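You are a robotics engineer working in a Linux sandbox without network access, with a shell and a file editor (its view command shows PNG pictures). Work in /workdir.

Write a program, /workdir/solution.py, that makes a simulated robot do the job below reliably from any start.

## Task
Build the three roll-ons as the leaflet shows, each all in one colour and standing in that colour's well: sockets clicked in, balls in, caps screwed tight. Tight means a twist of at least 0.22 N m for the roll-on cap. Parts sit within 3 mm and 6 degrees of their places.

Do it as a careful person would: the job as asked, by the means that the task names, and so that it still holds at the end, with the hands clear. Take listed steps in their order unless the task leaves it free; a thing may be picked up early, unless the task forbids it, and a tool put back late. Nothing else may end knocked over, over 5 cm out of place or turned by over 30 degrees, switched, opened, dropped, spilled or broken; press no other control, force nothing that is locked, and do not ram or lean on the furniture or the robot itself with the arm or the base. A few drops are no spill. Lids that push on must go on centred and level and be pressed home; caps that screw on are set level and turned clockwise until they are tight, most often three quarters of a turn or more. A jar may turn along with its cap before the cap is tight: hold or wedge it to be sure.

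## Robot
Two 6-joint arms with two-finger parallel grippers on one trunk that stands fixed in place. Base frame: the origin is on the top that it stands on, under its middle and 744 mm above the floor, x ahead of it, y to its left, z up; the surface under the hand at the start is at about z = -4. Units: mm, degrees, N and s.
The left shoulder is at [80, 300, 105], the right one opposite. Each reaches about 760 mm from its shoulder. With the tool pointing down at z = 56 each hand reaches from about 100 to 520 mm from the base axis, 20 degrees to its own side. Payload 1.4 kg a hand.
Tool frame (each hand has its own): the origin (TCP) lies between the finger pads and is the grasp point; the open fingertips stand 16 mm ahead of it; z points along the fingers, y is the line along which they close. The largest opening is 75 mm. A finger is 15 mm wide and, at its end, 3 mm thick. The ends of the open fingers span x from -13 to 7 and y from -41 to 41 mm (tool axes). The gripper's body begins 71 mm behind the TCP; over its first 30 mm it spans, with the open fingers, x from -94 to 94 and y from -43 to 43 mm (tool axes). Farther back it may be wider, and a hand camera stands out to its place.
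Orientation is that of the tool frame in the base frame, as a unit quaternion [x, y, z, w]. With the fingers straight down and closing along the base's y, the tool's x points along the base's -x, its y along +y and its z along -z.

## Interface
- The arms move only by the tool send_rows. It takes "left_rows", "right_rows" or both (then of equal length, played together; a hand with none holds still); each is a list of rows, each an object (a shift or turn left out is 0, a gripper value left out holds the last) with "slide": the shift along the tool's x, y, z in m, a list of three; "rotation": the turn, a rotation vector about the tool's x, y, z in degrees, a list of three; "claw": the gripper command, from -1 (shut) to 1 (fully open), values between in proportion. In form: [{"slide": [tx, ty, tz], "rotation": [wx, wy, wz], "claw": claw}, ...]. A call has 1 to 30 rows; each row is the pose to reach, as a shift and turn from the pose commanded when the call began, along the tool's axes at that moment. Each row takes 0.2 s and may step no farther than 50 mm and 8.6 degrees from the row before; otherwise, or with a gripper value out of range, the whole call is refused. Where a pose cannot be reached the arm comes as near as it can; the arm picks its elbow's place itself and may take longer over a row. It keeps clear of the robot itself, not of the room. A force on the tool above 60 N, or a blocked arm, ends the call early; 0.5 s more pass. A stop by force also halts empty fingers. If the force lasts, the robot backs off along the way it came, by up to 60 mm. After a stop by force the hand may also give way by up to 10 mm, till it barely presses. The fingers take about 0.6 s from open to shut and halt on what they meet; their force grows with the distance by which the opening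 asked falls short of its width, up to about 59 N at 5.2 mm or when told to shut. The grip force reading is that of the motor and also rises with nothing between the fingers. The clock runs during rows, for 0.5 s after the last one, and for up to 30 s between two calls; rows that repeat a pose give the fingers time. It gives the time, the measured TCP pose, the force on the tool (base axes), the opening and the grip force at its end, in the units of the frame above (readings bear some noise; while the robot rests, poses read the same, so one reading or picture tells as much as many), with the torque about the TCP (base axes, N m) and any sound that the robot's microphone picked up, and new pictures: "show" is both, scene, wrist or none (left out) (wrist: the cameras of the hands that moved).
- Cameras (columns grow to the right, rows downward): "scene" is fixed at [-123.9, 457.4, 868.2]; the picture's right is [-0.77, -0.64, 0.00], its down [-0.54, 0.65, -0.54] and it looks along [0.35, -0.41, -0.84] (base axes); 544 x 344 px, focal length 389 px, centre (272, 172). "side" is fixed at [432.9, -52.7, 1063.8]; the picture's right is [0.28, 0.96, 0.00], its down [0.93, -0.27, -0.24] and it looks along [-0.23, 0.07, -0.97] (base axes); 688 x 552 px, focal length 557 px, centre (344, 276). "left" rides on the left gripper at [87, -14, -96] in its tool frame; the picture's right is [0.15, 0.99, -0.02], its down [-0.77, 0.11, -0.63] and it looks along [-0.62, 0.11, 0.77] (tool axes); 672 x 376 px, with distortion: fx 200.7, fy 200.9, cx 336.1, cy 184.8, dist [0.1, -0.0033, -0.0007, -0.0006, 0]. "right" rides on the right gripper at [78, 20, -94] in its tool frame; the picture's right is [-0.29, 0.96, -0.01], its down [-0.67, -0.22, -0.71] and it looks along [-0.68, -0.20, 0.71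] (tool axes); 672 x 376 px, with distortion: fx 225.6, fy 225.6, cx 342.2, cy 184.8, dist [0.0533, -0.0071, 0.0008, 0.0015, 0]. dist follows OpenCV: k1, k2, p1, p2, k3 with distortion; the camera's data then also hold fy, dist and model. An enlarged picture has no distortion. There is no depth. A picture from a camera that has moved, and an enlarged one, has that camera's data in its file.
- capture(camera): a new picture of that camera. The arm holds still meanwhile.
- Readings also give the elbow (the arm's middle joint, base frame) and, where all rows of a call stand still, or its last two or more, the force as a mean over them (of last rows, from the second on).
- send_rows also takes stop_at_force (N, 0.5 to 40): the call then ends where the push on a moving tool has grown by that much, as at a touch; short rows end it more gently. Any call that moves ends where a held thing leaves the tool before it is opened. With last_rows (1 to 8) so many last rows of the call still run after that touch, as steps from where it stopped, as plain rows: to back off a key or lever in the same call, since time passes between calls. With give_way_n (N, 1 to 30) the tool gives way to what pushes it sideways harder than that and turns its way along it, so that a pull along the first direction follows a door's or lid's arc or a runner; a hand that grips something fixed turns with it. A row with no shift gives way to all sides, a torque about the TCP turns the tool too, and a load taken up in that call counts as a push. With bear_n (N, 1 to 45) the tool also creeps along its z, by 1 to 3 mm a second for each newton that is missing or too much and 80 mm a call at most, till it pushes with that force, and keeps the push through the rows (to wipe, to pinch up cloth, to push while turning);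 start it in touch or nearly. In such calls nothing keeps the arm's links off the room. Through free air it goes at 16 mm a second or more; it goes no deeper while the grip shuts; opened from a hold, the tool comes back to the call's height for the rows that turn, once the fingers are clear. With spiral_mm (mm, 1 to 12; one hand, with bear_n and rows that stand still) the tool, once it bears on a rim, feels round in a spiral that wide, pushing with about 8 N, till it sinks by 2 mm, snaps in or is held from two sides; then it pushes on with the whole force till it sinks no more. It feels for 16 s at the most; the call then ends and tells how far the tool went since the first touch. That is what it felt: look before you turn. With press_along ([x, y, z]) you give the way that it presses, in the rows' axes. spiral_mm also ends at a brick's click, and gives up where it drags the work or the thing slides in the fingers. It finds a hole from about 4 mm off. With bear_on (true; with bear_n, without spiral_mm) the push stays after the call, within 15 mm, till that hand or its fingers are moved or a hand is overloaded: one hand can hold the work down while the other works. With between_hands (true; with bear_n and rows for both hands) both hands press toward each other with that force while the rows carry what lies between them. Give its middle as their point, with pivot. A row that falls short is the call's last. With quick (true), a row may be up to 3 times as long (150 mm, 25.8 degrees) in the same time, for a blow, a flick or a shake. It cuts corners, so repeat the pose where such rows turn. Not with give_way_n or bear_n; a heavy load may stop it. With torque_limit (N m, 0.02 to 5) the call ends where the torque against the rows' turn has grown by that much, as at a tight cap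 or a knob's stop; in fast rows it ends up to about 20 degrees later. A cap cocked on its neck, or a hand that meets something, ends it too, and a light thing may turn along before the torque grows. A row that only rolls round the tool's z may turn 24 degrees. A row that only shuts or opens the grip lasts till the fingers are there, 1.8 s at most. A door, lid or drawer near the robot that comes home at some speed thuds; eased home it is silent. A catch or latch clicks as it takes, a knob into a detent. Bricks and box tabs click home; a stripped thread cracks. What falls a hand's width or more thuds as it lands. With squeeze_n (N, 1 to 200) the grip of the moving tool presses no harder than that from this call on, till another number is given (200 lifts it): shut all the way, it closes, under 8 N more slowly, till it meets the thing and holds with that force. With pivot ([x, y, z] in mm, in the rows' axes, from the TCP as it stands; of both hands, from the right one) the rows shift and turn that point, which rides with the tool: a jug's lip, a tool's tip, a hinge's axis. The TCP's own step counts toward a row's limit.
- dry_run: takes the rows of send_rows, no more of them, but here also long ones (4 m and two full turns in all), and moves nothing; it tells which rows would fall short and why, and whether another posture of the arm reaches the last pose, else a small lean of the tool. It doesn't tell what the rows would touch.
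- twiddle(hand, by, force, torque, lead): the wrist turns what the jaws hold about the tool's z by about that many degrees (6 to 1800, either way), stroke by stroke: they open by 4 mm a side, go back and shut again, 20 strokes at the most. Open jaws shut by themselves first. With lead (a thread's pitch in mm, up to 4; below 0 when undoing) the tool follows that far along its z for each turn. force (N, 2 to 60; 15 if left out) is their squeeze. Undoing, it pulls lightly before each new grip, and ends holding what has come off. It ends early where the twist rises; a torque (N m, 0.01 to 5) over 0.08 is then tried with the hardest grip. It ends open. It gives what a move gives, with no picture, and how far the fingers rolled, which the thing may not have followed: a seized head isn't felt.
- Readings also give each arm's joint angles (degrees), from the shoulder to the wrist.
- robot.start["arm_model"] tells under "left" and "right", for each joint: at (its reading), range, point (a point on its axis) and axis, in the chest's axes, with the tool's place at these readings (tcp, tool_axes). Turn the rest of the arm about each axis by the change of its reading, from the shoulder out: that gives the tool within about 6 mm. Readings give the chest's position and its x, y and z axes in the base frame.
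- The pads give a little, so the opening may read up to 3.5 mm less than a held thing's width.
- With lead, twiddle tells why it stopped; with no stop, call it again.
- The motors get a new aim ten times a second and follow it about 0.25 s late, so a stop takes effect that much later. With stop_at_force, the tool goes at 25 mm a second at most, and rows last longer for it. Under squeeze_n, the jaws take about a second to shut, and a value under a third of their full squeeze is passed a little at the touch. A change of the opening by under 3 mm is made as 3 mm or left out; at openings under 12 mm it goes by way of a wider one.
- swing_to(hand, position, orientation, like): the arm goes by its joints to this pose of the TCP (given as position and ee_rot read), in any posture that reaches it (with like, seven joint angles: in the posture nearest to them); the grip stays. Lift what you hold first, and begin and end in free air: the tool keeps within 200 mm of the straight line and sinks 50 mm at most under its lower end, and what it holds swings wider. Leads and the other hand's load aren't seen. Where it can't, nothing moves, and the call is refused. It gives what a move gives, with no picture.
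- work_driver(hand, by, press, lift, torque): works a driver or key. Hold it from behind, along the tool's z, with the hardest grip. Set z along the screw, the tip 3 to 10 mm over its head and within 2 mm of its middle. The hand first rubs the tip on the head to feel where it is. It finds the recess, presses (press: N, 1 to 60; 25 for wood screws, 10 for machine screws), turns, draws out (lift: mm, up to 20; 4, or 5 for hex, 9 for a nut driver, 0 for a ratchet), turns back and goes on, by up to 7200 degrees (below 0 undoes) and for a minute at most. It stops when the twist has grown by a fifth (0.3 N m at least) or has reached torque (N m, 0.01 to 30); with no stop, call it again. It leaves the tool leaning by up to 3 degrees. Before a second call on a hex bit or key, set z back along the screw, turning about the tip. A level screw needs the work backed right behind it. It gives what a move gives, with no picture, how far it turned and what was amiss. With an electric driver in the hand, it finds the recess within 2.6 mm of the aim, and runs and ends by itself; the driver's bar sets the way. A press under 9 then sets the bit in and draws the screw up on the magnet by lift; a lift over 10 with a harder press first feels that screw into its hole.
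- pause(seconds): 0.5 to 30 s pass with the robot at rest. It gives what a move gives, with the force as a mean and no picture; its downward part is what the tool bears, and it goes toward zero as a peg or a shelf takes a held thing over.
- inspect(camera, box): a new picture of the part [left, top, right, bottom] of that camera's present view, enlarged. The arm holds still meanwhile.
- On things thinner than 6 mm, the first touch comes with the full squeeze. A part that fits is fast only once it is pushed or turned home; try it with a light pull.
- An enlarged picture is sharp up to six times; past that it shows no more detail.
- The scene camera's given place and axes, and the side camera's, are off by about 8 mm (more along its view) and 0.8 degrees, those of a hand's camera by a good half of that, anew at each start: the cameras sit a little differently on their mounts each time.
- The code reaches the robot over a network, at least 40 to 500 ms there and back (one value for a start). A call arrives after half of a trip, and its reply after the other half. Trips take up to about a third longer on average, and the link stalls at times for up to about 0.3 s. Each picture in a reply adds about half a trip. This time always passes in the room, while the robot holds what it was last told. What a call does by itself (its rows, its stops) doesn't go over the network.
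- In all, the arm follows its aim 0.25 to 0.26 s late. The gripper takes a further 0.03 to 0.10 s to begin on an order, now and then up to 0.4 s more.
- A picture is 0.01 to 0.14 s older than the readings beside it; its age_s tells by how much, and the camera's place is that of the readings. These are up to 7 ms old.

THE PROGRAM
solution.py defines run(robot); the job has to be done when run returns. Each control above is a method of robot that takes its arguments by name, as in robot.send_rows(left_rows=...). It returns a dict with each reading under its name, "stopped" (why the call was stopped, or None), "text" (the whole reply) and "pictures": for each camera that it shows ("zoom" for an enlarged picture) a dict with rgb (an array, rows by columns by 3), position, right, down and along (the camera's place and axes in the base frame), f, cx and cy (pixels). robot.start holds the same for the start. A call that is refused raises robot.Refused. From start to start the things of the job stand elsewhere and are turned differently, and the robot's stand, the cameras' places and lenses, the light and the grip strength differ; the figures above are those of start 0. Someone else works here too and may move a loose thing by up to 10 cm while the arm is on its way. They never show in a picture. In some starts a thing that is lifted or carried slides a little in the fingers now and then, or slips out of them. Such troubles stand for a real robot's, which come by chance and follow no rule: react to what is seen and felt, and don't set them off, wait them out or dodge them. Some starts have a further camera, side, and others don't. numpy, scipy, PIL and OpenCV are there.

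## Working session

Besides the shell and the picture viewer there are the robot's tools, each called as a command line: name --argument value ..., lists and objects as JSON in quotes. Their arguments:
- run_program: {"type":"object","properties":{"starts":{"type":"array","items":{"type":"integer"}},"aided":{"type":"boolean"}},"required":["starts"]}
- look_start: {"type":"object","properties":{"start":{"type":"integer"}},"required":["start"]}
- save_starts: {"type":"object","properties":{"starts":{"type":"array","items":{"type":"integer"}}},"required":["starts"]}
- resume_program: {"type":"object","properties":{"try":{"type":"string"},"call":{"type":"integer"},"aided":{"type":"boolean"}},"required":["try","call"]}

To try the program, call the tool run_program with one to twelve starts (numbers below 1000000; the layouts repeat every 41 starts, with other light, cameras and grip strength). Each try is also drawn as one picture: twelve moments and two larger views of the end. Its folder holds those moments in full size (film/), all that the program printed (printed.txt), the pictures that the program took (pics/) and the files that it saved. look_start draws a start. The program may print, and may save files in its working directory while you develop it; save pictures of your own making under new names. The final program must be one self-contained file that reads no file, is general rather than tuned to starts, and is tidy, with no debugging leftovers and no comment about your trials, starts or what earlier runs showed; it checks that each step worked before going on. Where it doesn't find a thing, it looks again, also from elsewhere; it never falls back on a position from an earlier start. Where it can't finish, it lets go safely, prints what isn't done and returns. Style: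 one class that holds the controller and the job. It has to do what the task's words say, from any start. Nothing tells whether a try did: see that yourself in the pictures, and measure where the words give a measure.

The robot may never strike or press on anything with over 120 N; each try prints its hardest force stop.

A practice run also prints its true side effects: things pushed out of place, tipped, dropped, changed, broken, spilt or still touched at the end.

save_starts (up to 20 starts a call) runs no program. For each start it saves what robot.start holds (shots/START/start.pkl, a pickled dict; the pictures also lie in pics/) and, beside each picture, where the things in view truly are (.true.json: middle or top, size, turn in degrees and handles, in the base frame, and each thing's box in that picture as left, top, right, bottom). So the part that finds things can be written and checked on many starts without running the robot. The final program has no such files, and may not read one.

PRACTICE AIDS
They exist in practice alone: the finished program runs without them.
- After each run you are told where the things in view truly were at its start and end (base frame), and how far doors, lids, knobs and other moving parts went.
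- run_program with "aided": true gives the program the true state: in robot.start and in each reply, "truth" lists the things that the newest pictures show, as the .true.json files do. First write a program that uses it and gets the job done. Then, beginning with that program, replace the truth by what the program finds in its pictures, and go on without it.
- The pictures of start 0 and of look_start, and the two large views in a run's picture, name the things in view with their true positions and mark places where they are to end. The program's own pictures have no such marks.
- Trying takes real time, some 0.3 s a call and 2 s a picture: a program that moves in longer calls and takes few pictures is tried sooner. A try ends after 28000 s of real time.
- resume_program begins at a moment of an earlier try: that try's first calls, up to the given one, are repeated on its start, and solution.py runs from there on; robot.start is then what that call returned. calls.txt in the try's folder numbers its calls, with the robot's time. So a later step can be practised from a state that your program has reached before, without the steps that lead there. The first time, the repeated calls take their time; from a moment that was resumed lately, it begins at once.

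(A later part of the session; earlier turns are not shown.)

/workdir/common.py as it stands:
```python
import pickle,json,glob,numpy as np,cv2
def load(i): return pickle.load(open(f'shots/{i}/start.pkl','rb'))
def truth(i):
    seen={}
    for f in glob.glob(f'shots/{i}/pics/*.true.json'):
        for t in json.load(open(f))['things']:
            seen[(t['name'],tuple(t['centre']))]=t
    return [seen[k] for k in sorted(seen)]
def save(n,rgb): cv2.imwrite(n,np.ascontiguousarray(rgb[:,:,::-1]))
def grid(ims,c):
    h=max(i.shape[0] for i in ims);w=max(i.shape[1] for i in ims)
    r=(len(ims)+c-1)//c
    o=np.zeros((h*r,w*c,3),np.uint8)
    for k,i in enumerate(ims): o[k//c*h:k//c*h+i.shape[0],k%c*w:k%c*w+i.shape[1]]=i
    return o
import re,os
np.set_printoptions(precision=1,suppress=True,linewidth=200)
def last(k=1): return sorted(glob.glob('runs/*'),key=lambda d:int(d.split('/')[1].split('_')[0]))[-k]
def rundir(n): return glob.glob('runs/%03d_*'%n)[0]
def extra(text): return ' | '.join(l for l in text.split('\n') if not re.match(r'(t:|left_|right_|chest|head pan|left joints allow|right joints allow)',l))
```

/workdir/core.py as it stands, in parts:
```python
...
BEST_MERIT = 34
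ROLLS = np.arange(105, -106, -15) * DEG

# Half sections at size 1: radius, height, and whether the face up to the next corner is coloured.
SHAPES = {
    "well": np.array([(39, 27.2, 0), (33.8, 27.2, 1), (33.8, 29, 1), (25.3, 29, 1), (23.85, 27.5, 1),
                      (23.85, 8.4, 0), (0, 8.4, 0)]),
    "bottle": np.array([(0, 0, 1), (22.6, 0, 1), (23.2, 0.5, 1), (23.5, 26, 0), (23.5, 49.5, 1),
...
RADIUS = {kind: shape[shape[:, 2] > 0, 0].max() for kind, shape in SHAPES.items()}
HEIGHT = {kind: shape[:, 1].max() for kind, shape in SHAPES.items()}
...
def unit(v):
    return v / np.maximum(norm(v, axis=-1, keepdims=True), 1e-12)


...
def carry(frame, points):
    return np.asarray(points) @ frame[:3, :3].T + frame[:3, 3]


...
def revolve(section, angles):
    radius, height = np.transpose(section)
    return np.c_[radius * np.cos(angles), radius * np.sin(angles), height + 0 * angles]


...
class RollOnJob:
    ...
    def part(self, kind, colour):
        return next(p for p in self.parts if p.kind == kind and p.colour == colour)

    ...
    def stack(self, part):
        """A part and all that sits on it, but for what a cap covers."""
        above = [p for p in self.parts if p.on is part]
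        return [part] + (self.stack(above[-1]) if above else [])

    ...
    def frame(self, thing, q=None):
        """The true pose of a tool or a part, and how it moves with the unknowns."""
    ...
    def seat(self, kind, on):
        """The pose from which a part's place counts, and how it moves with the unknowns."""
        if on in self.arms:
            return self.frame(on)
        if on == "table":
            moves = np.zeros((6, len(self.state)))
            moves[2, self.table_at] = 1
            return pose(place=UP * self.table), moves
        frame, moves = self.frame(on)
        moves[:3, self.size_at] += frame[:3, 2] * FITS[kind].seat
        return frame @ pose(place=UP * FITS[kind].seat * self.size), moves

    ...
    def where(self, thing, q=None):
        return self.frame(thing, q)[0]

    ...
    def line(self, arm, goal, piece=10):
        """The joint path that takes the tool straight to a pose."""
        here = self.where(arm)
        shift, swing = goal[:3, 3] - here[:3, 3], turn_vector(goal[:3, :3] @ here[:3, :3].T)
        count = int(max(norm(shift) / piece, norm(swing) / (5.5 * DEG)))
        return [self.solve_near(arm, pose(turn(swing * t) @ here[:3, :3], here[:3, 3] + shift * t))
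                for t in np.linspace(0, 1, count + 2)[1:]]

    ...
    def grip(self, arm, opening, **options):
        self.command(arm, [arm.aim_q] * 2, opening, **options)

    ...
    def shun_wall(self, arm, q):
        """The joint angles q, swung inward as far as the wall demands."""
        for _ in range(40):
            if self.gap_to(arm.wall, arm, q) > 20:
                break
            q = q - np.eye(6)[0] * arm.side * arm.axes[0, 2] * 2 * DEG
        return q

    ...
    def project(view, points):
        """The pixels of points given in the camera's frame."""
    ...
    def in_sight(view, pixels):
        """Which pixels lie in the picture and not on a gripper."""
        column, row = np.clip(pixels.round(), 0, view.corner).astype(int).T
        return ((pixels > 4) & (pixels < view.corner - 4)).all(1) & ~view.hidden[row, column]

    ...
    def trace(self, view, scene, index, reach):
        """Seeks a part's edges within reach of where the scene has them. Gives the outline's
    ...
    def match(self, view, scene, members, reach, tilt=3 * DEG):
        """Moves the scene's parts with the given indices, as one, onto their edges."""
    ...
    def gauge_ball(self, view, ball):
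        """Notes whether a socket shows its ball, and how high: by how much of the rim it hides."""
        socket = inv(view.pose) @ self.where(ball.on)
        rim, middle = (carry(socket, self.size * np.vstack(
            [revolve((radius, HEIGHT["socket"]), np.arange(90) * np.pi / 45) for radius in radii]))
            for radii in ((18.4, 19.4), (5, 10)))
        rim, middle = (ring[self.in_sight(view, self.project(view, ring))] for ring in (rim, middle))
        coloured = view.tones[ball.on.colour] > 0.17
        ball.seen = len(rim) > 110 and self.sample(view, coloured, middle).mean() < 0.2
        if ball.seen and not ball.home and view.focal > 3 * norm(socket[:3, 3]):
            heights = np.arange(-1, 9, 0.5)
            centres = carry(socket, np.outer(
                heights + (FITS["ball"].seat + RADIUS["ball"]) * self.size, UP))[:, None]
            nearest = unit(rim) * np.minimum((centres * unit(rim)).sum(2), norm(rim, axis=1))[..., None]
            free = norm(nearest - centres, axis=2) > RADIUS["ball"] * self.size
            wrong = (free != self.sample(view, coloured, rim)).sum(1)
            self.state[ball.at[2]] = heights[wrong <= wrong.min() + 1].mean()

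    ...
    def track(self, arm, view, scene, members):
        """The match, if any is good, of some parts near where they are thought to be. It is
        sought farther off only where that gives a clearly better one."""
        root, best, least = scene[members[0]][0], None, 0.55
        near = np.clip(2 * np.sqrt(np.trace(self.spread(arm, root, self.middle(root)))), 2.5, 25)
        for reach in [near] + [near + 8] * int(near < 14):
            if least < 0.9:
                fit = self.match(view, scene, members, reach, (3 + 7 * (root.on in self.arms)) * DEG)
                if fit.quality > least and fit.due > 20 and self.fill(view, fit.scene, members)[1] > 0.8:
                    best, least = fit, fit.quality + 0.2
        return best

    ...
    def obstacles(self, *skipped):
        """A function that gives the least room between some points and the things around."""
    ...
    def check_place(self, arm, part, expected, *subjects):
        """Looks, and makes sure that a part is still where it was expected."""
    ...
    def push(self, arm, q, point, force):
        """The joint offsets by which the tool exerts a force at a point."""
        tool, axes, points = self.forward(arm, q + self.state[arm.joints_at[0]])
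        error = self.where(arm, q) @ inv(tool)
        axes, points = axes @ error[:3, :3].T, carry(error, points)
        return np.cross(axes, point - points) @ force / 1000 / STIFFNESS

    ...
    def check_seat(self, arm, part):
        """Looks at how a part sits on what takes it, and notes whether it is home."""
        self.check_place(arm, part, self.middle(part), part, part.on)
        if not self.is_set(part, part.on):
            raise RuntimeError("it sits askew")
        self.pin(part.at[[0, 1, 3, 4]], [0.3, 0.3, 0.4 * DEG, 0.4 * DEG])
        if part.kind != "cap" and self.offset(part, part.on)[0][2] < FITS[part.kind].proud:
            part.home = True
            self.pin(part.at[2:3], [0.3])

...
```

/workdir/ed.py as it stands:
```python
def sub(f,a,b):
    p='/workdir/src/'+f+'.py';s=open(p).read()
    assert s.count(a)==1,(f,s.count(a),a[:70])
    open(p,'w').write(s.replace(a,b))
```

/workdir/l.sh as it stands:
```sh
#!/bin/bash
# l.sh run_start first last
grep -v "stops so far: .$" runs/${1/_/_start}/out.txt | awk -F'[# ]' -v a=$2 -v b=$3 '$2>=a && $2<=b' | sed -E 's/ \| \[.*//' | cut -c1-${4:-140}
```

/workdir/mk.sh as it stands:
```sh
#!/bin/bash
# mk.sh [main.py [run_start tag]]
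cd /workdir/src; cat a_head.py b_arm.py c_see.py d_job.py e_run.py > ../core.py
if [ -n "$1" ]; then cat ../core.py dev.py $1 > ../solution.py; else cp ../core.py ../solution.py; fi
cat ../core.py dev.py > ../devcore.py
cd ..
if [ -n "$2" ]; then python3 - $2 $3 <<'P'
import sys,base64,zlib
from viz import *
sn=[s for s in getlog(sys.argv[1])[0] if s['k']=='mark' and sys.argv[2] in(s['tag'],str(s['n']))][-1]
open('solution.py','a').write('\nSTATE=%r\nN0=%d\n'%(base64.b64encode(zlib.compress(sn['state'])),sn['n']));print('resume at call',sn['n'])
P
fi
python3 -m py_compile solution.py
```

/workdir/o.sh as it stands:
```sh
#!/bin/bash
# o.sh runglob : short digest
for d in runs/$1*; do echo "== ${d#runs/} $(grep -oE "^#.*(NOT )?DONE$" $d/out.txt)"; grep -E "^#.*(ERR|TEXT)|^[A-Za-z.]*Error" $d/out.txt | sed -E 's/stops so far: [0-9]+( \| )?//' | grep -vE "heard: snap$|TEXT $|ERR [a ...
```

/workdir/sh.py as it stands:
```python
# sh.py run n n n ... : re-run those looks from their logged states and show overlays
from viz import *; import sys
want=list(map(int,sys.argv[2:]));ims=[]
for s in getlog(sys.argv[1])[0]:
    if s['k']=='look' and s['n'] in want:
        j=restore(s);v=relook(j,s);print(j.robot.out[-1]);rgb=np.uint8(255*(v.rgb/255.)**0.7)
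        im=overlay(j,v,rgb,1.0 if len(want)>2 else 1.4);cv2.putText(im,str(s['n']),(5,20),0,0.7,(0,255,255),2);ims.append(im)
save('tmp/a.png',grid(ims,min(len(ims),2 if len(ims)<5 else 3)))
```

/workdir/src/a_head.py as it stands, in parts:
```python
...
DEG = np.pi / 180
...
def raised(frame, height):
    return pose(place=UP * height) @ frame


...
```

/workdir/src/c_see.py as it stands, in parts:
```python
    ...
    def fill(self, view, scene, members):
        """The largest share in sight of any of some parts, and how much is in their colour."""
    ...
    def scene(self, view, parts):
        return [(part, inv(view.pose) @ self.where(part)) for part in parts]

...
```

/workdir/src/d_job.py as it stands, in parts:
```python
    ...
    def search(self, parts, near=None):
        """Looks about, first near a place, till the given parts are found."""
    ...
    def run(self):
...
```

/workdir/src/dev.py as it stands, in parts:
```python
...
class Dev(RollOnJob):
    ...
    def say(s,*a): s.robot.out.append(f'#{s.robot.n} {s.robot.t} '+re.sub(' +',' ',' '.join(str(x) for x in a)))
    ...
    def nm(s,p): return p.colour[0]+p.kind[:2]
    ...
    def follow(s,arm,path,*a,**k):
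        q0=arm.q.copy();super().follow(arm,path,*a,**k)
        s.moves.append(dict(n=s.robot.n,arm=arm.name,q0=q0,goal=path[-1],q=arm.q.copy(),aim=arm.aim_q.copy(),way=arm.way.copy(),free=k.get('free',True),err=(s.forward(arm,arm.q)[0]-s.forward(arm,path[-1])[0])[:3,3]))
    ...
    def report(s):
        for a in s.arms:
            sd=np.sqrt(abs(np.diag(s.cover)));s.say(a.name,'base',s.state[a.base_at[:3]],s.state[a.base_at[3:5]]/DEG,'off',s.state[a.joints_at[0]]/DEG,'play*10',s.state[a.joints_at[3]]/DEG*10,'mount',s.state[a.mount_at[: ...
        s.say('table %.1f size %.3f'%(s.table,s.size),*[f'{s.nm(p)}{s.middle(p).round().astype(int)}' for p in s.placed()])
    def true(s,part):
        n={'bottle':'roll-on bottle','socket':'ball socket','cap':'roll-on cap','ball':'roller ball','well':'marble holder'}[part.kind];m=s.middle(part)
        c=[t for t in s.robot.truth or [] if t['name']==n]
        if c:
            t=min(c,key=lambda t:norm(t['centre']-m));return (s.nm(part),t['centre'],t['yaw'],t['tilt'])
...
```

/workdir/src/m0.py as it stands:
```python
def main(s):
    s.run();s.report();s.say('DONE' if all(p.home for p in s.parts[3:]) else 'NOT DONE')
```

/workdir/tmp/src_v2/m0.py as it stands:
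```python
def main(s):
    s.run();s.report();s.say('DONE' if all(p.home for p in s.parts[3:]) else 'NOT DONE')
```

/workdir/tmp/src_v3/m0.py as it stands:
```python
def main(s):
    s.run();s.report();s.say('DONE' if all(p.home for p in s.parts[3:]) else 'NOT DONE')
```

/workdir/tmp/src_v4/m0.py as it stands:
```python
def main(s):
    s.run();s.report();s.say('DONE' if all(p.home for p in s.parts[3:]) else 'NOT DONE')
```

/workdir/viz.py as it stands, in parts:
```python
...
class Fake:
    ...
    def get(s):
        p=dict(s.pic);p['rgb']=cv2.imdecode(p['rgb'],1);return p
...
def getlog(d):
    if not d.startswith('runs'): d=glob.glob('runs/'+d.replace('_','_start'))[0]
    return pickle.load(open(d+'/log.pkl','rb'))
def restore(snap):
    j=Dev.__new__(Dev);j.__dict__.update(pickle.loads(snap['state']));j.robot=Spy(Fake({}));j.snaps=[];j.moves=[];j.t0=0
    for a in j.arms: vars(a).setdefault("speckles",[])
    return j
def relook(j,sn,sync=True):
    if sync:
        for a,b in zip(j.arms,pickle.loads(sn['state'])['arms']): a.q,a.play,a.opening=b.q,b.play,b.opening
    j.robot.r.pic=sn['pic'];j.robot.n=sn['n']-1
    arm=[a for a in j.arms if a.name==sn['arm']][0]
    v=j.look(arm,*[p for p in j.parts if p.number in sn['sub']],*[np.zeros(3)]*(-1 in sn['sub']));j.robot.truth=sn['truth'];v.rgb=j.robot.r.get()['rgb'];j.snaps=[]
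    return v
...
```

```bash
cd /workdir && ./l.sh 026_49 536 592 120; awk 'length>100 {print FILENAME": "FNR": "$0}' src/[a-e]_*.py
```

```text
#539 945.8 look l f409 bwe bbo bso bca UNSEEN wba gap0.16
#539 945.8  off bca [ 0.1 -0.6 33.1] tilt 0.9 F [ 1.4 -2.2 0.1] w 48.3
#540 949.0  off bca [0.1 0.4 6.4] tilt 0.8 F [ 2.2 -3. 4.1] w 48.3
#541 952.8  twist -70 of -70 [-4. 2.4 10.2]
#544 956.4  agree 0.952
#544 956.4  agree 0.972
#545 956.4 look l f474 gwe bwe gbo gca bca(6) UNSEEN bbo
#547 964.3  loosen bbo held 9.8
#547 964.3 look l f516 bbo(4) bca(6) gap1.25
#550 972.0 look r f456 pwe gwe bwe pbo gbo bbo pca gca bca
#553 976.2 look r f316 pwe gwe bwe pbo gbo bbo pca gca bca
#555 980.1  grip bbo -1.2
#556 980.1 look r f315 pwe gwe bwe pbo gbo bbo pca gca bca gap0.29
#556 980.1  off bca [0. 0.1 6.3] tilt 0.4
#559 983.7 look l f484 bbo bca
#561 991.4  twist 121 of 132 [ 2.1 -0.1 1.5]
#563 992.6 look l f494 pwe pbo bbo pca bca
#565 996.5  grip bca -1.3
#567 1006.9  twist -229 of -531 [ 1. -1.1 0.6]
#568 1006.9 look r f320 pwe gwe bwe pbo gbo pca gca UNSEEN bbo UNSEEN bca
#568 1006.9  off bca [-0. 0. 3.8] tilt 0.4
#572 1020.8  twist 229 of 240 [ 2.3 -0.6 -0.1]
#574 1022.0 look l f504 pwe pbo bbo pca bca
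#575 1024.5  grip bca -1.1
#577 1034.8  twist -228 of -304 [ 1.5 -0.6 1.7]
#578 1034.8 look r f332 pwe gwe bwe pbo gbo pca gca UNSEEN bbo UNSEEN bca
#578 1034.8  off bca [-0. 0. 1.] tilt 0.4
#582 1047.7  twist 205 of 205 [ 2. -2.5 0.7]
#584 1048.9 look l f512 bbo bca
#585 1051.4  grip bca -1.3
#586 1054.6 TEXT stopped in row 12 (left hand): the torque grew by the amount asked; the commanded pose is now the measu
#587 1055.6 ERR stroke stopped in row 12 (left hand): the torque grew by the amount asked; the commanded pose is now the
#588 1055.6 look r f339 pwe gwe bwe pbo gbo pca gca UNSEEN bbo UNSEEN bca
#588 1055.6  off bca [-0. 0. -0.1] tilt 0.3
src/a_head.py: 32:     "well": np.array([(39, 27.2, 0), (33.8, 27.2, 1), (33.8, 29, 1), (25.3, 29, 1), (23.85, 27.5, 1),
src/b_arm.py: 305:             aims.append(q + arm.bias + arm.way * arm.drag + (self.push(arm, q, *load) if load else 0))
src/b_arm.py: 380:             across = [self.shun_wall(arm, mid) for mid in np.linspace(out[-1], back[-1], count)[1:-1]]
src/c_see.py: 215:         rim, middle = (ring[self.in_sight(view, self.project(view, ring))] for ring in (rim, middle))
src/c_see.py: 222:             nearest = unit(rim) * np.minimum((centres * unit(rim)).sum(2), norm(rim, axis=1))[..., None]
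src/c_see.py: 368:                 fit = self.match(view, scene, members, reach, (3 + 7 * (root.on in self.arms)) * DEG)
src/c_see.py: 369:                 if fit.quality > least and fit.due > 20 and self.fill(view, fit.scene, members)[1] > 0.8:
src/c_see.py: 404:                 weight = min(1, 25 / len(errors)) ** 0.5 / noise / (1 + (errors / noise / width) ** 2)
src/c_see.py: 469:         traces = [self.trace(view, scene, index, 1.5) for index, (p, _) in enumerate(scene) if p.seen]
src/d_job.py: 12:             for bearing, distance, lean, roll in ((0, 190, 0, 0), (0, 300, 0, 0), (-10, 270, 0, -65),
src/d_job.py: 155:         room = self.obstacles(part, *self.stack(self.part("bottle", target.colour)) * (part.on is target))
src/d_job.py: 655:             print(f"Not done: the {kind} of the {colour} roll-on.", troubles.get((kind, colour)) or "")
```

```bash
cd /workdir && export OMP_NUM_THREADS=1; python3 sh.py 026_49 545 547 556 568; grep -c "UNSEEN .bo UNSEEN .ca" runs/02[4-6]*/out.txt | grep -v ":0" | sed 's/runs.//;s/start//;s/.out.txt//' | tr '\n' ' '
```

```text
#545 0 look l f474 gwe bwe gbo gca bca(6) UNSEEN bbo | [0.1 0.2 0. ] s1.005 0.3s
#547 0 look l f516 bbo(4) bca(6) gap1.25 | [0. 0. 0.] s1.005 0.2s
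#556 0 look r f315 pwe gwe bwe pbo gbo bbo pca gca bca gap0.29 | [-0.1 -0.3 0. ] s1.005 0.3s
#568 0 look r f320 pwe gwe bwe pbo gbo pca gca UNSEEN bbo UNSEEN bca | [-0.2 -0.1 0.1] s1.005 0.3s
024_44:3 024_52:10 024_63:2 024_67:3 024_7:2 024_80:3 025_12:1 025_13:3 025_14:3 025_15:6 025_17:1 025_18:1 025_20:3 025_23:4 025_24:1 026_1043:2 026_30:2 026_32:2 026_33:2 026_36:1 026_38:3 026_49:4 
```

View /workdir/tmp/a.png

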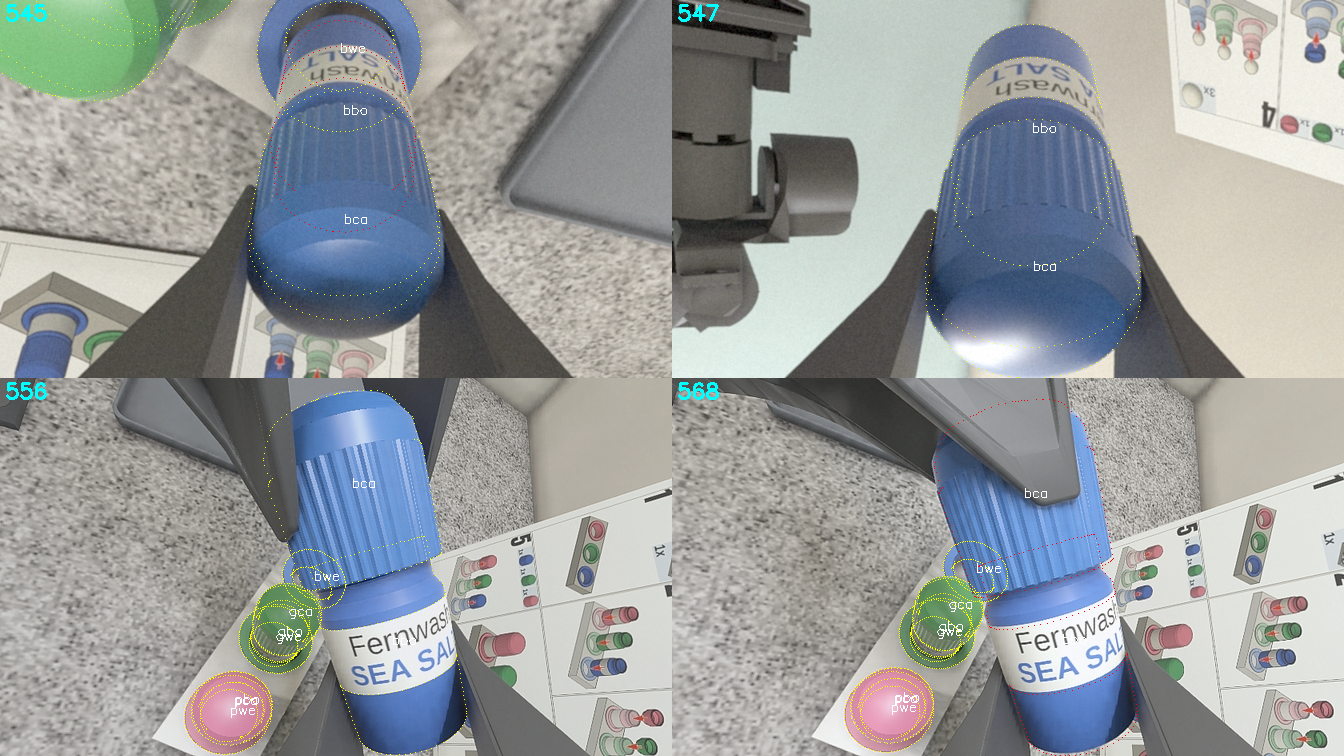

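```bash
cd /workdir && export OMP_NUM_THREADS=1; cat > t24.py <<'E'
from viz import *
import re
for d in sorted(glob.glob('runs/02[56]*')):
    ns=[int(l.split()[0][1:]) for l in open(d+'/out.txt') if re.search('UNSEEN .bo UNSEEN .ca',l)]
    if not ns: continue
    for s in getlog(d)[0]:
        if s['k']=='look' and s['n'] in ns:
            j=restore(s);m=j.match;out=[]
            def mm(view,scene,members,reach,tilt=3*DEG):
                f=m(view,scene,members,reach,tilt)
                if scene[members[0]][0].on in j.arms: out.append('%s r%.0f q%.2f/%d f%.2f,%.2f'%(len(members),reach,f.quality,f.due,*j.fill(view,getattr(f,'scene',scene),members)))
                return f
            j.match=mm;v=relook(j,s);print(d[5:].replace('start',''),s['n'],s['arm'][0],*out[:1])
E
python3 t24.py | paste - - 
```

```text
025_12 533 r 2 r2 q0.98/176 f0.88,0.72	025_13 409 l 2 r2 q0.92/182 f0.84,0.78
025_13 517 l 2 r2 q0.98/180 f0.87,0.76	025_13 599 r 2 r2 q0.92/192 f0.81,0.77
025_14 440 r 2 r2 q0.92/204 f0.88,0.75	025_14 544 r 2 r2 q0.99/181 f0.91,0.71
025_14 647 r 2 r2 q0.99/190 f0.89,0.73	025_15 366 r 2 r2 q0.92/199 f0.83,0.79
025_15 379 r 2 r2 q0.89/198 f0.88,0.77	025_15 459 r 2 r2 q0.90/166 f0.82,0.79
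025_15 472 r 2 r2 q0.90/167 f0.82,0.80	025_15 557 r 2 r2 q0.94/172 f0.83,0.77
025_15 570 r 2 r2 q0.93/169 f0.85,0.76	025_17 560 r 2 r2 q0.92/206 f0.87,0.74
025_18 607 r 2 r2 q0.96/181 f0.85,0.80	025_20 344 r 2 r2 q0.86/199 f0.88,0.73
025_20 445 r 2 r2 q0.98/179 f0.87,0.72	025_20 555 r 2 r2 q0.97/187 f0.87,0.71
025_23 498 r 2 r6 q0.37/180 f1.00,0.97	025_23 500 r 2 r6 q0.54/190 f1.00,0.96
025_23 511 r 2 r6 q0.32/179 f1.00,0.96	025_23 513 r 2 r6 q0.53/191 f0.99,0.95
025_24 565 r 2 r2 q0.97/190 f0.84,0.77	026_1043 530 r 2 r2 q0.94/176 f0.85,0.79
026_1043 649 r 2 r2 q0.94/183 f0.85,0.75	026_30 353 r 2 r2 q0.90/198 f0.79,0.79
026_30 363 r 2 r2 q0.89/199 f0.84,0.76	026_32 349 r 2 r2 q0.91/208 f0.81,0.78
026_32 360 r 2 r3 q0.88/184 f0.84,0.76	026_33 344 r 2 r2 q0.93/184 f0.87,0.79
026_33 355 r 2 r2 q0.87/183 f0.89,0.73	026_36 511 r 2 r2 q0.95/186 f0.87,0.74
026_38 434 r 1 r7 q0.91/87 f0.39,1.00	026_38 437 r 1 r9 q0.92/150 f0.42,0.96
026_38 548 r 1 r7 q0.98/100 f0.33,0.92	026_49 568 r 2 r2 q0.93/188 f0.88,0.77
026_49 578 r 2 r2 q0.94/191 f0.89,0.74	026_49 588 r 2 r2 q0.91/190 f0.92,0.74
026_49 598 r 2 r2 q0.92/195 f0.88,0.75	
```

```bash
cd /workdir && ls shots | tr '\n' ' '; python3 - <<'E'
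import json,glob,collections
c=collections.Counter()
for f in glob.glob('shots/*/pics/*scene.true.json'):
    t=json.load(open(f)); t=t if isinstance(t,list) else t.get('things',t)
    for x in t: c[x['name'],round(x.get('tilt',-1)/10)*10]+=1
print([(k,v) for k,v in sorted(c.items()) if v>5])
E
```

```text
0 1 10 11 12 13 14 15 16 17 18 19 2 20 21 22 23 24 25 26 27 28 29 3 30 31 32 33 34 35 36 37 38 39 4 5 6 7 8 9 [(('ball socket', 0), 117), (('marble holder', 0), 40), (('parts tray', 0), 80), (('roll-on bottle', 0), 120), (('roll-on cap', 0), 120), (('roll-on set leaflet', 0), 39), (('roller ball', 0), 119)]
```

```bash
cd /workdir && rm -rf tmp/src_v5 && cp -r src tmp/src_v5 && python3 - <<'E'
from ed import sub
sub('a_head','''    "well": np.array([(39, 27.2, 0), (33.8, 27.2, 1), (33.8, 29, 1), (25.3, 29, 1), (23.85, 27.5, 1),
                      (23.85, 8.4, 0), (0, 8.4, 0)]),''','''    "well": np.array([(39, 27.2, 0), (33.8, 27.2, 1), (33.8, 29, 1), (25.3, 29, 1),
                      (23.85, 27.5, 1), (23.85, 8.4, 0), (0, 8.4, 0)]),''')
sub('b_arm','''            aims.append(q + arm.bias + arm.way * arm.drag + (self.push(arm, q, *load) if load else 0))
''','''            offsets = self.push(arm, q, *load) if load else 0
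            aims.append(q + arm.bias + arm.way * arm.drag + offsets)
''')
sub('b_arm','''            across = [self.shun_wall(arm, mid) for mid in np.linspace(out[-1], back[-1], count)[1:-1]]
''','''            across = [self.shun_wall(arm, mid)
                      for mid in np.linspace(out[-1], back[-1], count)[1:-1]]
''')
sub('b_arm','''        if on in self.arms:
            return self.frame(on)
''','''        if on is None:
            raise RuntimeError(f"the place of a {kind} is not known")
        if on in self.arms:
            return self.frame(on)
''')
sub('c_see','''        socket = inv(view.pose) @ self.where(ball.on)
        rim, middle = (carry(socket, self.size * np.vstack(
            [revolve((radius, HEIGHT["socket"]), np.arange(90) * np.pi / 45) for radius in radii]))
            for radii in ((18.4, 19.4), (5, 10)))
        rim, middle = (ring[self.in_sight(view, self.project(view, ring))] for ring in (rim, middle))
''','''        def rings(*radii):
            points = [revolve((r, HEIGHT["socket"]), np.arange(90) * np.pi / 45) for r in radii]
            points = carry(socket, np.vstack(points) * self.size)
            return points[self.in_sight(view, self.project(view, points))]
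        socket = inv(view.pose) @ self.where(ball.on)
        rim, middle = rings(18.4, 19.4), rings(5, 10)
''')
sub('c_see','''            nearest = unit(rim) * np.minimum((centres * unit(rim)).sum(2), norm(rim, axis=1))[..., None]
            free = norm(nearest - centres, axis=2) > RADIUS["ball"] * self.size
''','''            nearest = np.minimum((centres * unit(rim)).sum(2), norm(rim, axis=1))[..., None]
            free = norm(unit(rim) * nearest - centres, axis=2) > RADIUS["ball"] * self.size
''')
sub('c_see','''        for reach in [near] + [near + 8] * int(near < 14):
            if least < 0.9:
                fit = self.match(view, scene, members, reach, (3 + 7 * (root.on in self.arms)) * DEG)
                if fit.quality > least and fit.due > 20 and self.fill(view, fit.scene, members)[1] > 0.8:
''','''        tilt, filled = (10 * DEG, 0.6) if root.on in self.arms else (3 * DEG, 0.8)
        for reach in [near] + [near + 8] * int(near < 14):
            if least < 0.9:
                fit = self.match(view, scene, members, reach, tilt)
                if (fit.quality > least and fit.due > 20
                        and self.fill(view, fit.scene, members)[1] > filled):
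''')
sub('c_see','''                weight = min(1, 25 / len(errors)) ** 0.5 / noise / (1 + (errors / noise / width) ** 2)
''','''                weight = min(1, 25 / len(errors)) ** 0.5 / noise
                weight = weight / (1 + (errors / noise / width) ** 2)
''')
sub('c_see','''        traces = [self.trace(view, scene, index, 1.5) for index, (p, _) in enumerate(scene) if p.seen]
''','''        traces = [self.trace(view, scene, i, 1.5) for i, (part, _) in enumerate(scene) if part.seen]
''')
sub('d_job','''            for bearing, distance, lean, roll in ((0, 190, 0, 0), (0, 300, 0, 0), (-10, 270, 0, -65),
                                                  (-42, 300, 0, 0), (-35, 300, 0, 70),
                                                  (-25, 260, 25, 45), (-42, 290, 28, 0)):
''','''            for bearing, distance, lean, roll in LOOKOUTS:
''')
sub('a_head','''ROLLS = np.arange(105, -106, -15) * DEG
''','''ROLLS = np.arange(105, -106, -15) * DEG

# An arm's survey postures: outward bearing and distance from its base, lean and roll (degrees).
LOOKOUTS = ((0, 190, 0, 0), (0, 300, 0, 0), (-10, 270, 0, -65), (-42, 300, 0, 0), (-35, 300, 0, 70),
            (-25, 260, 25, 45), (-42, 290, 28, 0))
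''')
sub('d_job','''        room = self.obstacles(part, *self.stack(self.part("bottle", target.colour)) * (part.on is target))
''','''        under = self.stack(self.part("bottle", target.colour)) if part.on is target else []
        room = self.obstacles(part, *under)
''')
sub('d_job','''            print(f"Not done: the {kind} of the {colour} roll-on.", troubles.get((kind, colour)) or "")
''','''            why = troubles.get((kind, colour)) or "it is not home"
            print(f"Not done: the {kind} of the {colour} roll-on ({why}).")
''')
sub('d_job','''        self.check_place(arm, part, self.middle(part), part, part.on)
''','''        self.check_place(arm, part, self.middle(part), part.on, *self.stack(part))
''')
E
./mk.sh m0.py; awk 'length>100' core.py | wc -l
```

```text
0
```

```bash
cd /workdir && cat > src/m8.py <<'E'
class Drop(Dev):
    pass
_lift=Dev.lift
def lift(s,arm,part):
    done=s.__dict__.setdefault('dropped',[])
    if part.kind not in done:
        done.append(part.kind);h=25+int(s.robot.start['left_position'][0]*10+len(done))%3*15
        s.follow(arm,s.line(arm,raised(s.where(arm),h)));s.say('TEXT DROP',s.nm(part),h)
        s.grip(arm,arm.opening+8);s.grip(arm,0)
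    _lift(s,arm,part)
Dev.lift=lift
def main(s):
    s.robot.errs=-4
    s.run();s.report();s.say('DONE' if all(p.home for p in s.parts[3:]) else 'NOT DONE')
E
./mk.sh m8.py
```

```text
(no output)
```

run_program --starts '[2,5,8,19]'

```text
start 2: the program ran to its end; ended at 1290 s after 678 calls; force stops 0; side effects: none; picture: runs/027_start2/film.png
truly, at the start (base frame, mm): marble holder middle [395.0, -84.0, 10.0], turned 94.0 degrees; roll-on bottle middle [451.0, -472.0, 34.0], turned 70.0 degrees; roller ball middle [304.0, -329.0, 16.0], turned -24.0 degrees; roll-on bottle middle [328.0, 325.0, 34.0], turned -152.0 degrees; roller ball middle [346.0, -397.0, 16.0], turned 53.0 degrees; roll-on bottle middle [410.0, 170.0, 34.0], turned -101.0 degrees; roller ball middle [361.0, -484.0, 16.0], turned -163.0 degrees; ball socket middle [251.0, 219.0, 11.0], turned 168.0 degrees; roll-on cap middle [417.0, -395.0, 23.0], turned -86.0 degrees; ball socket middle [228.0, 294.0, 11.0], turned 4.0 degrees; roll-on cap middle [382.0, 258.0, 23.0], turned -45.0 degrees; ball socket middle [302.0, 141.0, 11.0], turned -33.0 degrees; roll-on cap middle [399.0, -312.0, 23.0], turned -175.0 degrees; parts tray middle [317.0, 229.0, 1.0], turned -73.0 degrees; parts tray middle [374.0, -393.0, 1.0], turned -78.0 degrees; roll-on set leaflet middle [678.0, -108.0, 127.0], turned -88.0 degrees
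truly, at the end (base frame, mm): marble holder middle [395.0, -84.0, 10.0], turned 94.0 degrees; roll-on bottle middle [401.0, -166.0, 39.0], turned -138.0 degrees; roller ball middle [389.0, -2.0, 88.0], turned -51.0 degrees; roll-on bottle middle [395.0, -84.0, 39.0], turned -148.0 degrees; roller ball middle [401.0, -166.0, 87.0], turned 139.0 degrees; roll-on bottle middle [389.0, -2.0, 39.0], turned -115.0 degrees; roller ball middle [395.0, -84.0, 87.0], turned -48.0 degrees; ball socket middle [401.0, -166.0, 79.0], turned -117.0 degrees; roll-on cap middle [401.0, -166.0, 86.0], turned -162.0 degrees; ball socket middle [395.0, -84.0, 79.0], turned 25.0 degrees; roll-on cap middle [395.0, -84.0, 86.0], turned 167.0 degrees; ball socket middle [389.0, -2.0, 79.0], turned -30.0 degrees; roll-on cap middle [389.0, -2.0, 86.0], turned 140.0 degrees; parts tray middle [317.0, 229.0, 1.0], turned -73.0 degrees; parts tray middle [374.0, -393.0, 1.0], turned -78.0 degrees

start 5: the program ran to its end; ended at 1360 s after 705 calls; force stops 0; side effects: none; picture: runs/027_start5/film.png
truly, at the start (base frame, mm): marble holder middle [341.0, -21.0, 13.0], turned 95.0 degrees; roll-on bottle middle [363.0, 214.0, 38.0], turned -3.0 degrees; roller ball middle [312.0, -259.0, 20.0], turned 29.0 degrees; roll-on bottle middle [449.0, -322.0, 38.0], turned -147.0 degrees; roller ball middle [327.0, -335.0, 20.0], turned -22.0 degrees; roll-on bottle middle [449.0, -381.0, 38.0], turned -178.0 degrees; roller ball middle [342.0, -411.0, 20.0], turned -71.0 degrees; ball socket middle [276.0, 207.0, 15.0], turned -83.0 degrees; roll-on cap middle [353.0, 364.0, 27.0], turned 103.0 degrees; ball socket middle [227.0, 366.0, 15.0], turned 126.0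 degrees; roll-on cap middle [416.0, -220.0, 27.0], turned 14.0 degrees; ball socket middle [230.0, 300.0, 15.0], turned -88.0 degrees; roll-on cap middle [360.0, 291.0, 27.0], turned -96.0 degrees; parts tray middle [384.0, -324.0, 6.0], turned -79.0 degrees; parts tray middle [307.0, 293.0, 6.0], turned -83.0 degrees; roll-on set leaflet middle [641.0, -36.0, 131.0], turned -85.0 degrees
truly, at the end (base frame, mm): marble holder middle [344.0, -17.0, 13.0], turned 93.0 degrees; roll-on bottle middle [348.0, -97.0, 42.0], turned 27.0 degrees; roller ball middle [340.0, 64.0, 90.0], turned 51.0 degrees; roll-on bottle middle [344.0, -17.0, 42.0], turned -147.0 degrees; roll-on bottle middle [340.0, 64.0, 42.0], turned -44.0 degrees; roller ball middle [344.0, -17.0, 90.0], turned 19.0 degrees; ball socket middle [348.0, -97.0, 81.0], turned -77.0 degrees; roll-on cap middle [348.0, -97.0, 88.0], turned 119.0 degrees; ball socket middle [344.0, -17.0, 81.0], turned 33.0 degrees; roll-on cap middle [344.0, -17.0, 88.0], turned -156.0 degrees; ball socket middle [340.0, 64.0, 81.0], turned -103.0 degrees; roll-on cap middle [340.0, 64.0, 88.0], turned -14.0 degrees; parts tray middle [307.0, 293.0, 6.0], turned -83.0 degrees; parts tray middle [384.0, -324.0, 6.0], turned -79.0 degrees

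start 8: the program ran to its end; ended at 1091 s after 651 calls; force stops 0; side effects: none; picture: runs/027_start8/film.png
truly, at the start (base frame, mm): marble holder middle [325.0, 18.0, 9.0], turned 65.0 degrees; roll-on bottle middle [371.0, 325.0, 33.0], turned 43.0 degrees; roller ball middle [250.0, -205.0, 15.0], turned 48.0 degrees; roll-on bottle middle [377.0, 396.0, 33.0], turned -55.0 degrees; roller ball middle [247.0, -287.0, 15.0], turned 94.0 degrees; roll-on bottle middle [343.0, -363.0, 33.0], turned -46.0 degrees; roller ball middle [244.0, -369.0, 15.0], turned 107.0 degrees; ball socket middle [257.0, 366.0, 10.0], turned -76.0 degrees; roll-on cap middle [384.0, -209.0, 22.0], turned -128.0 degrees; ball socket middle [253.0, 268.0, 10.0], turned -119.0 degrees; roll-on cap middle [349.0, -303.0, 22.0], turned -153.0 degrees; ball socket middle [261.0, 447.0, 10.0], turned 100.0 degrees; roll-on cap middle [364.0, 258.0, 22.0], turned 95.0 degrees; parts tray middle [313.0, 346.0, 1.0], turned -96.0 degrees; parts tray middle [302.0, -289.0, 1.0], turned -92.0 degrees; roll-on set leaflet middle [619.0, -40.0, 126.0], turned -92.0 degrees
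truly, at the end (base frame, mm): marble holder middle [323.0, 17.0, 9.0], turned 64.0 degrees; roll-on bottle middle [288.0, -56.0, 37.0], turned -58.0 degrees; roller ball middle [323.0, 17.0, 86.0], turned 108.0 degrees; roll-on bottle middle [323.0, 17.0, 37.0], turned -49.0 degrees; roller ball middle [288.0, -56.0, 85.0], turned -171.0 degrees; roll-on bottle middle [359.0, 90.0, 37.0], turned 104.0 degrees; roller ball middle [359.0, 90.0, 87.0], turned -163.0 degrees; ball socket middle [288.0, -56.0, 77.0], turned 154.0 degrees; roll-on cap middle [288.0, -56.0, 84.0], turned 115.0 degrees; ball socket middle [323.0, 17.0, 77.0], turned -117.0 degrees; roll-on cap middle [323.0, 17.0, 84.0], turned 114.0 degrees; ball socket middle [359.0, 90.0, 77.0], turned 54.0 degrees; roll-on cap middle [359.0, 90.0, 84.0], turned -15.0 degrees; parts tray middle [302.0, -289.0, 1.0], turned -92.0 degrees; parts tray middle [313.0, 346.0, 1.0], turned -96.0 degrees

start 19: the program ran to its end; ended at 1396 s after 837 calls; force stops 0; side effects: none; picture: runs/027_start19/film.png
truly, at the start (base frame, mm): marble holder middle [391.0, 49.0, 13.0], turned 144.0 degrees; roll-on bottle middle [445.0, -150.0, 36.0], turned -23.0 degrees; roller ball middle [343.0, -131.0, 19.0], turned 140.0 degrees; roll-on bottle middle [454.0, -295.0, 36.0], turned 159.0 degrees; roller ball middle [329.0, -238.0, 19.0], turned -12.0 degrees; roll-on bottle middle [434.0, 345.0, 36.0], turned -137.0 degrees; roller ball middle [330.0, -321.0, 19.0], turned 164.0 degrees; ball socket middle [321.0, 372.0, 15.0], turned -127.0 degrees; roll-on cap middle [463.0, 292.0, 26.0], turned 16.0 degrees; ball socket middle [338.0, 271.0, 15.0], turned -1.0 degrees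; roll-on cap middle [452.0, -214.0, 26.0], turned -32.0 degrees; ball socket middle [324.0, 433.0, 15.0], turned -147.0 degrees; roll-on cap middle [467.0, 425.0, 26.0], turned 53.0 degrees; parts tray middle [391.0, -237.0, 6.0], turned -90.0 degrees; parts tray middle [387.0, 363.0, 6.0], turned -90.0 degrees; roll-on set leaflet middle [640.0, 64.0, 132.0], turned -90.0 degrees
truly, at the end (base frame, mm): marble holder middle [392.0, 49.0, 13.0], turned 144.0 degrees; roll-on bottle middle [456.0, 5.0, 40.0], turned -57.0 degrees; roller ball middle [330.0, 93.0, 86.0], turned 165.0 degrees; roll-on bottle middle [392.0, 49.0, 40.0], turned 100.0 degrees; roller ball middle [392.0, 49.0, 85.0], turned 167.0 degrees; roll-on bottle middle [330.0, 93.0, 40.0], turned -122.0 degrees; roller ball middle [456.0, 4.0, 85.0], turned -157.0 degrees; ball socket middle [456.0, 5.0, 77.0], turned 147.0 degrees; roll-on cap middle [367.0, 285.0, 26.0], turned 173.0 degrees; ball socket middle [392.0, 49.0, 77.0], turned 44.0 degrees; roll-on cap middle [452.0, -214.0, 26.0], turned -32.0 degrees; ball socket middle [330.0, 93.0, 77.0], turned 148.0 degrees; roll-on cap middle [467.0, 425.0, 26.0], turned 53.0 degrees; parts tray middle [387.0, 363.0, 6.0], turned -90.0 degrees; parts tray middle [391.0, -237.0, 6.0], turned -90.0 degrees
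```

```bash
cd /workdir && ./o.sh 027 120 40
```

```text
== 027_start19 
#45 DROP pbo 25
#127 DROP pso 40
#130 it slipped out
#206 DROP wba 55
#209 it slipped out
#345 DROP pca 25
#348 it slipped out
#390 not found: pink cap
#423 something has been moved
#478 it does not go on
#485 the pink well is not to be seen
#543 not found: pink well #600 #657 #714 #772 #837
SystemError: too many errors
== 027_start2 #678 1290.2 DONE
#102 DROP pbo 25
#174 DROP pso 40
#177 it slipped out
#202 something has been moved
#256 DROP wba 55
#259 it slipped out
#321 stopped in row 2 (right hand): the held thing left the tool
#355 DROP pca 25
#358 it slipped out
== 027_start5 #705 1359.6 DONE
#41 DROP pbo 55
#44 it slipped out
#143 DROP pso 25
#146 it slipped out
#233 DROP wba 40
#236 it slipped out
#354 DROP pca 55
#357 it slipped out
#681 it sits askew
== 027_start8 #651 1090.6 DONE
#41 DROP pbo 25
#127 DROP pso 40
#130 it slipped out
#223 DROP wba 55
#226 it slipped out
#329 DROP pca 25
#332 it slipped out
```

```bash
cd /workdir && export OMP_NUM_THREADS=1; ./l.sh 027_19 348 500 130 | grep -v loosen | cut -c1-120 | sed -E 's/ \|.*//' | paste - - | cut -c1-200
```

```text
#348 504.8 ERR advance it slipped out	#348 504.8 MARK pca real 461 cpu 48
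#350 507.1 look l f239 pwe pbo pso bca	#351 507.1 look l f1155
#353 509.1 look l f239 pwe gwe pbo gbo pso gso wba wba bca	#354 509.1 look l f924
#356 511.9 look l f239 pwe gwe bwe pbo gbo bbo pso gso bso wba wba wba bca	#357 511.9 look l f1769
#359 516.1 look l f239 bca	#361 518.1 look l f239 bca
#363 523.1 look l f239 pwe gwe pbo gbo pso gso wba wba gca	#365 527.1 look l f239 gwe bwe gbo bbo gso bso wba wba bca
#367 530.4 look l f239 gwe bwe gbo bbo gso bso wba gca	#369 536.6 look l f239 bca
#371 543.6 look l f239 pwe gwe bwe pbo gbo bbo pso gso bso wba wba wba	#374 552.6 look r f227 pwe gwe pbo gbo pso gso wba wba gca
#376 555.2 look r f227 pwe bwe pbo bbo pso bso wba wba gca	#378 557.7 look r f227 gwe bwe gbo bbo gso bso wba wba gca
#380 562.2 look r f227 gca	#382 564.4 look r f227 pwe pbo pso
#384 566.4 look r f227 pwe pbo pso wba gca	#386 570.6 look r f227
#388 572.8 look r f227 gca	#390 575.2 look r f227 gca
#390 575.2 ERR advance not found: pink cap	#390 575.2 MARK pca real 507 cpu 56
#393 579.1 look l f239 pwe pbo pso bca	#394 579.1 look l f1142
#396 581.1 look l f239 pwe gwe pbo gbo pso gso wba wba bca	#397 581.1 look l f957
#399 583.6 look l f239 pwe gwe bwe pbo gbo bbo pso gso bso wba wba wba bca	#400 583.6 look l f1769
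#402 587.9 look l f239 bca	#404 589.9 look l f239 bca
#406 594.8 look l f239 pwe gwe pbo gbo pso gso wba wba gca	#408 598.8 look l f239 gwe bwe gbo bbo gso bso wba wba bca
#410 602.3 look l f239 gwe bwe gbo bbo gso bso wba gca	#412 608.5 look l f239 bca
#415 616.6 look l f239 pwe gwe bwe pbo gbo bbo pso gso bso wba wba wba pca+	#417 621.5 look l f942 pca(7)
#417 621.5 plan pca left 50.5 [24. 0.] lean 24 	#420 626.1 look l f239 pca(6) bca
#423 629.5 look l f713 pca(10)	#423 629.5 ERR advance something has been moved
#426 634.1 MARK pca real 547 cpu 62	#426 634.1 plan pca left 45.9 [24. 0.] lean 24 
#430 638.6 look l f239 pca bca	#433 641.9 look l f708 pca bca
#434 643.9  grip pca -1.3	#436 645.3 look l f708 pca bca gap0.73
#438 650.8 look l f363 pwe gwe pbo gbo pso gso wba UNSEEN pca UNSEEN wba	#438 650.8  off pca [ 2.8 0.9 48. ] tilt 8.5 F [-1.3 1.1 1.8] w 45.8
#443 656.1 look l f366 gwe gbo gso wba UNSEEN pca UNSEEN pwe UNSEEN pbo UNSEEN pso UNSEEN wba	#444 656.1 look l f239 pwe gwe pbo gbo pso gso wba pca gca gap0.46
#444 656.1  off pca [ 5.2 0.6 46.8] tilt 13.0 F [-3.5 3.4 10. ] w 45.8	#449 662.1 look l f379 UNSEEN pca UNSEEN pwe UNSEEN pbo UNSEEN pso UNSEEN wba
#450 662.1 look l f239 gca(6)	#452 664.8 look l f1028 pwe pbo pso
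#452 664.8  off pca [-2.3 -0.1 49.3] tilt 11.8 F [-0.6 1.9 3.1] w 45.8	#457 670.0 look l f379 UNSEEN pca UNSEEN pwe UNSEEN pbo UNSEEN pso UNSEEN wba
#458 670.0 look l f239 gca	#460 672.7 look l f1050 pwe pbo pso
#460 672.7  off pca [-5.1 1. 49.6] tilt 12.3 F [-2.8 2.4 0.1] w 45.8	#465 678.0 look l f382 pca UNSEEN pwe UNSEEN pbo UNSEEN pso UNSEEN wba gap0.39
#466 678.0 look l f239 gca	#468 680.6 look l f1209 pwe pbo pso
#468 680.6  off pca [-24.8 8.9 45. ] tilt 8.1 F [-2.5 1.5 -2.6] w 45.8	#473 686.6 look l f481 pwe gwe pbo gbo pso gso wba pca(3) UNSEEN wba gap0.61
#473 686.6  off pca [-24.2 11.4 34. ] tilt 4.4 F [-1.8 -1.5 9.7] w 45.8	#478 695.5  off pca [-19.8 12.1 33.2] tilt 0.4 F [-7.6 0.7 21. ] w 45.8
#478 695.5 ERR advance it does not go on	#479 696.7 MARK pca real 669 cpu 69
#481 698.5 look l f385 gwe gbo gso wba UNSEEN pca UNSEEN pwe UNSEEN pbo UNSEEN pso UNSEEN wba	#482 698.5 look l f239 gwe gbo gso wba gca(6)
#484 700.9 look l f999 UNSEEN pwe	#485 700.9 look l f239 gwe gbo gso wba gca
#485 700.9 ERR advance the pink well is not to be seen	#486 703.4 MARK pca real 687 cpu 70
#489 707.7 look l f239 gwe gbo gso wba pca(2) gca gap1.02	#490 707.7 look l f1539
#492 710.0 look l f239 gwe gbo gso wba pca(3) gca gap0.26	#493 710.0 look l f1707
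#496 720.0 look r f227 gwe gbo gso wba gca	#497 720.0 look r f1294
#500 729.6 look l f239 bwe bbo bso wba pca gap0.36	
```

```bash
cd /workdir && export OMP_NUM_THREADS=1; python3 sh.py 027_19 351 417 433 438 444 473 482 489 496 >/dev/null
```

```text
(no output)
```

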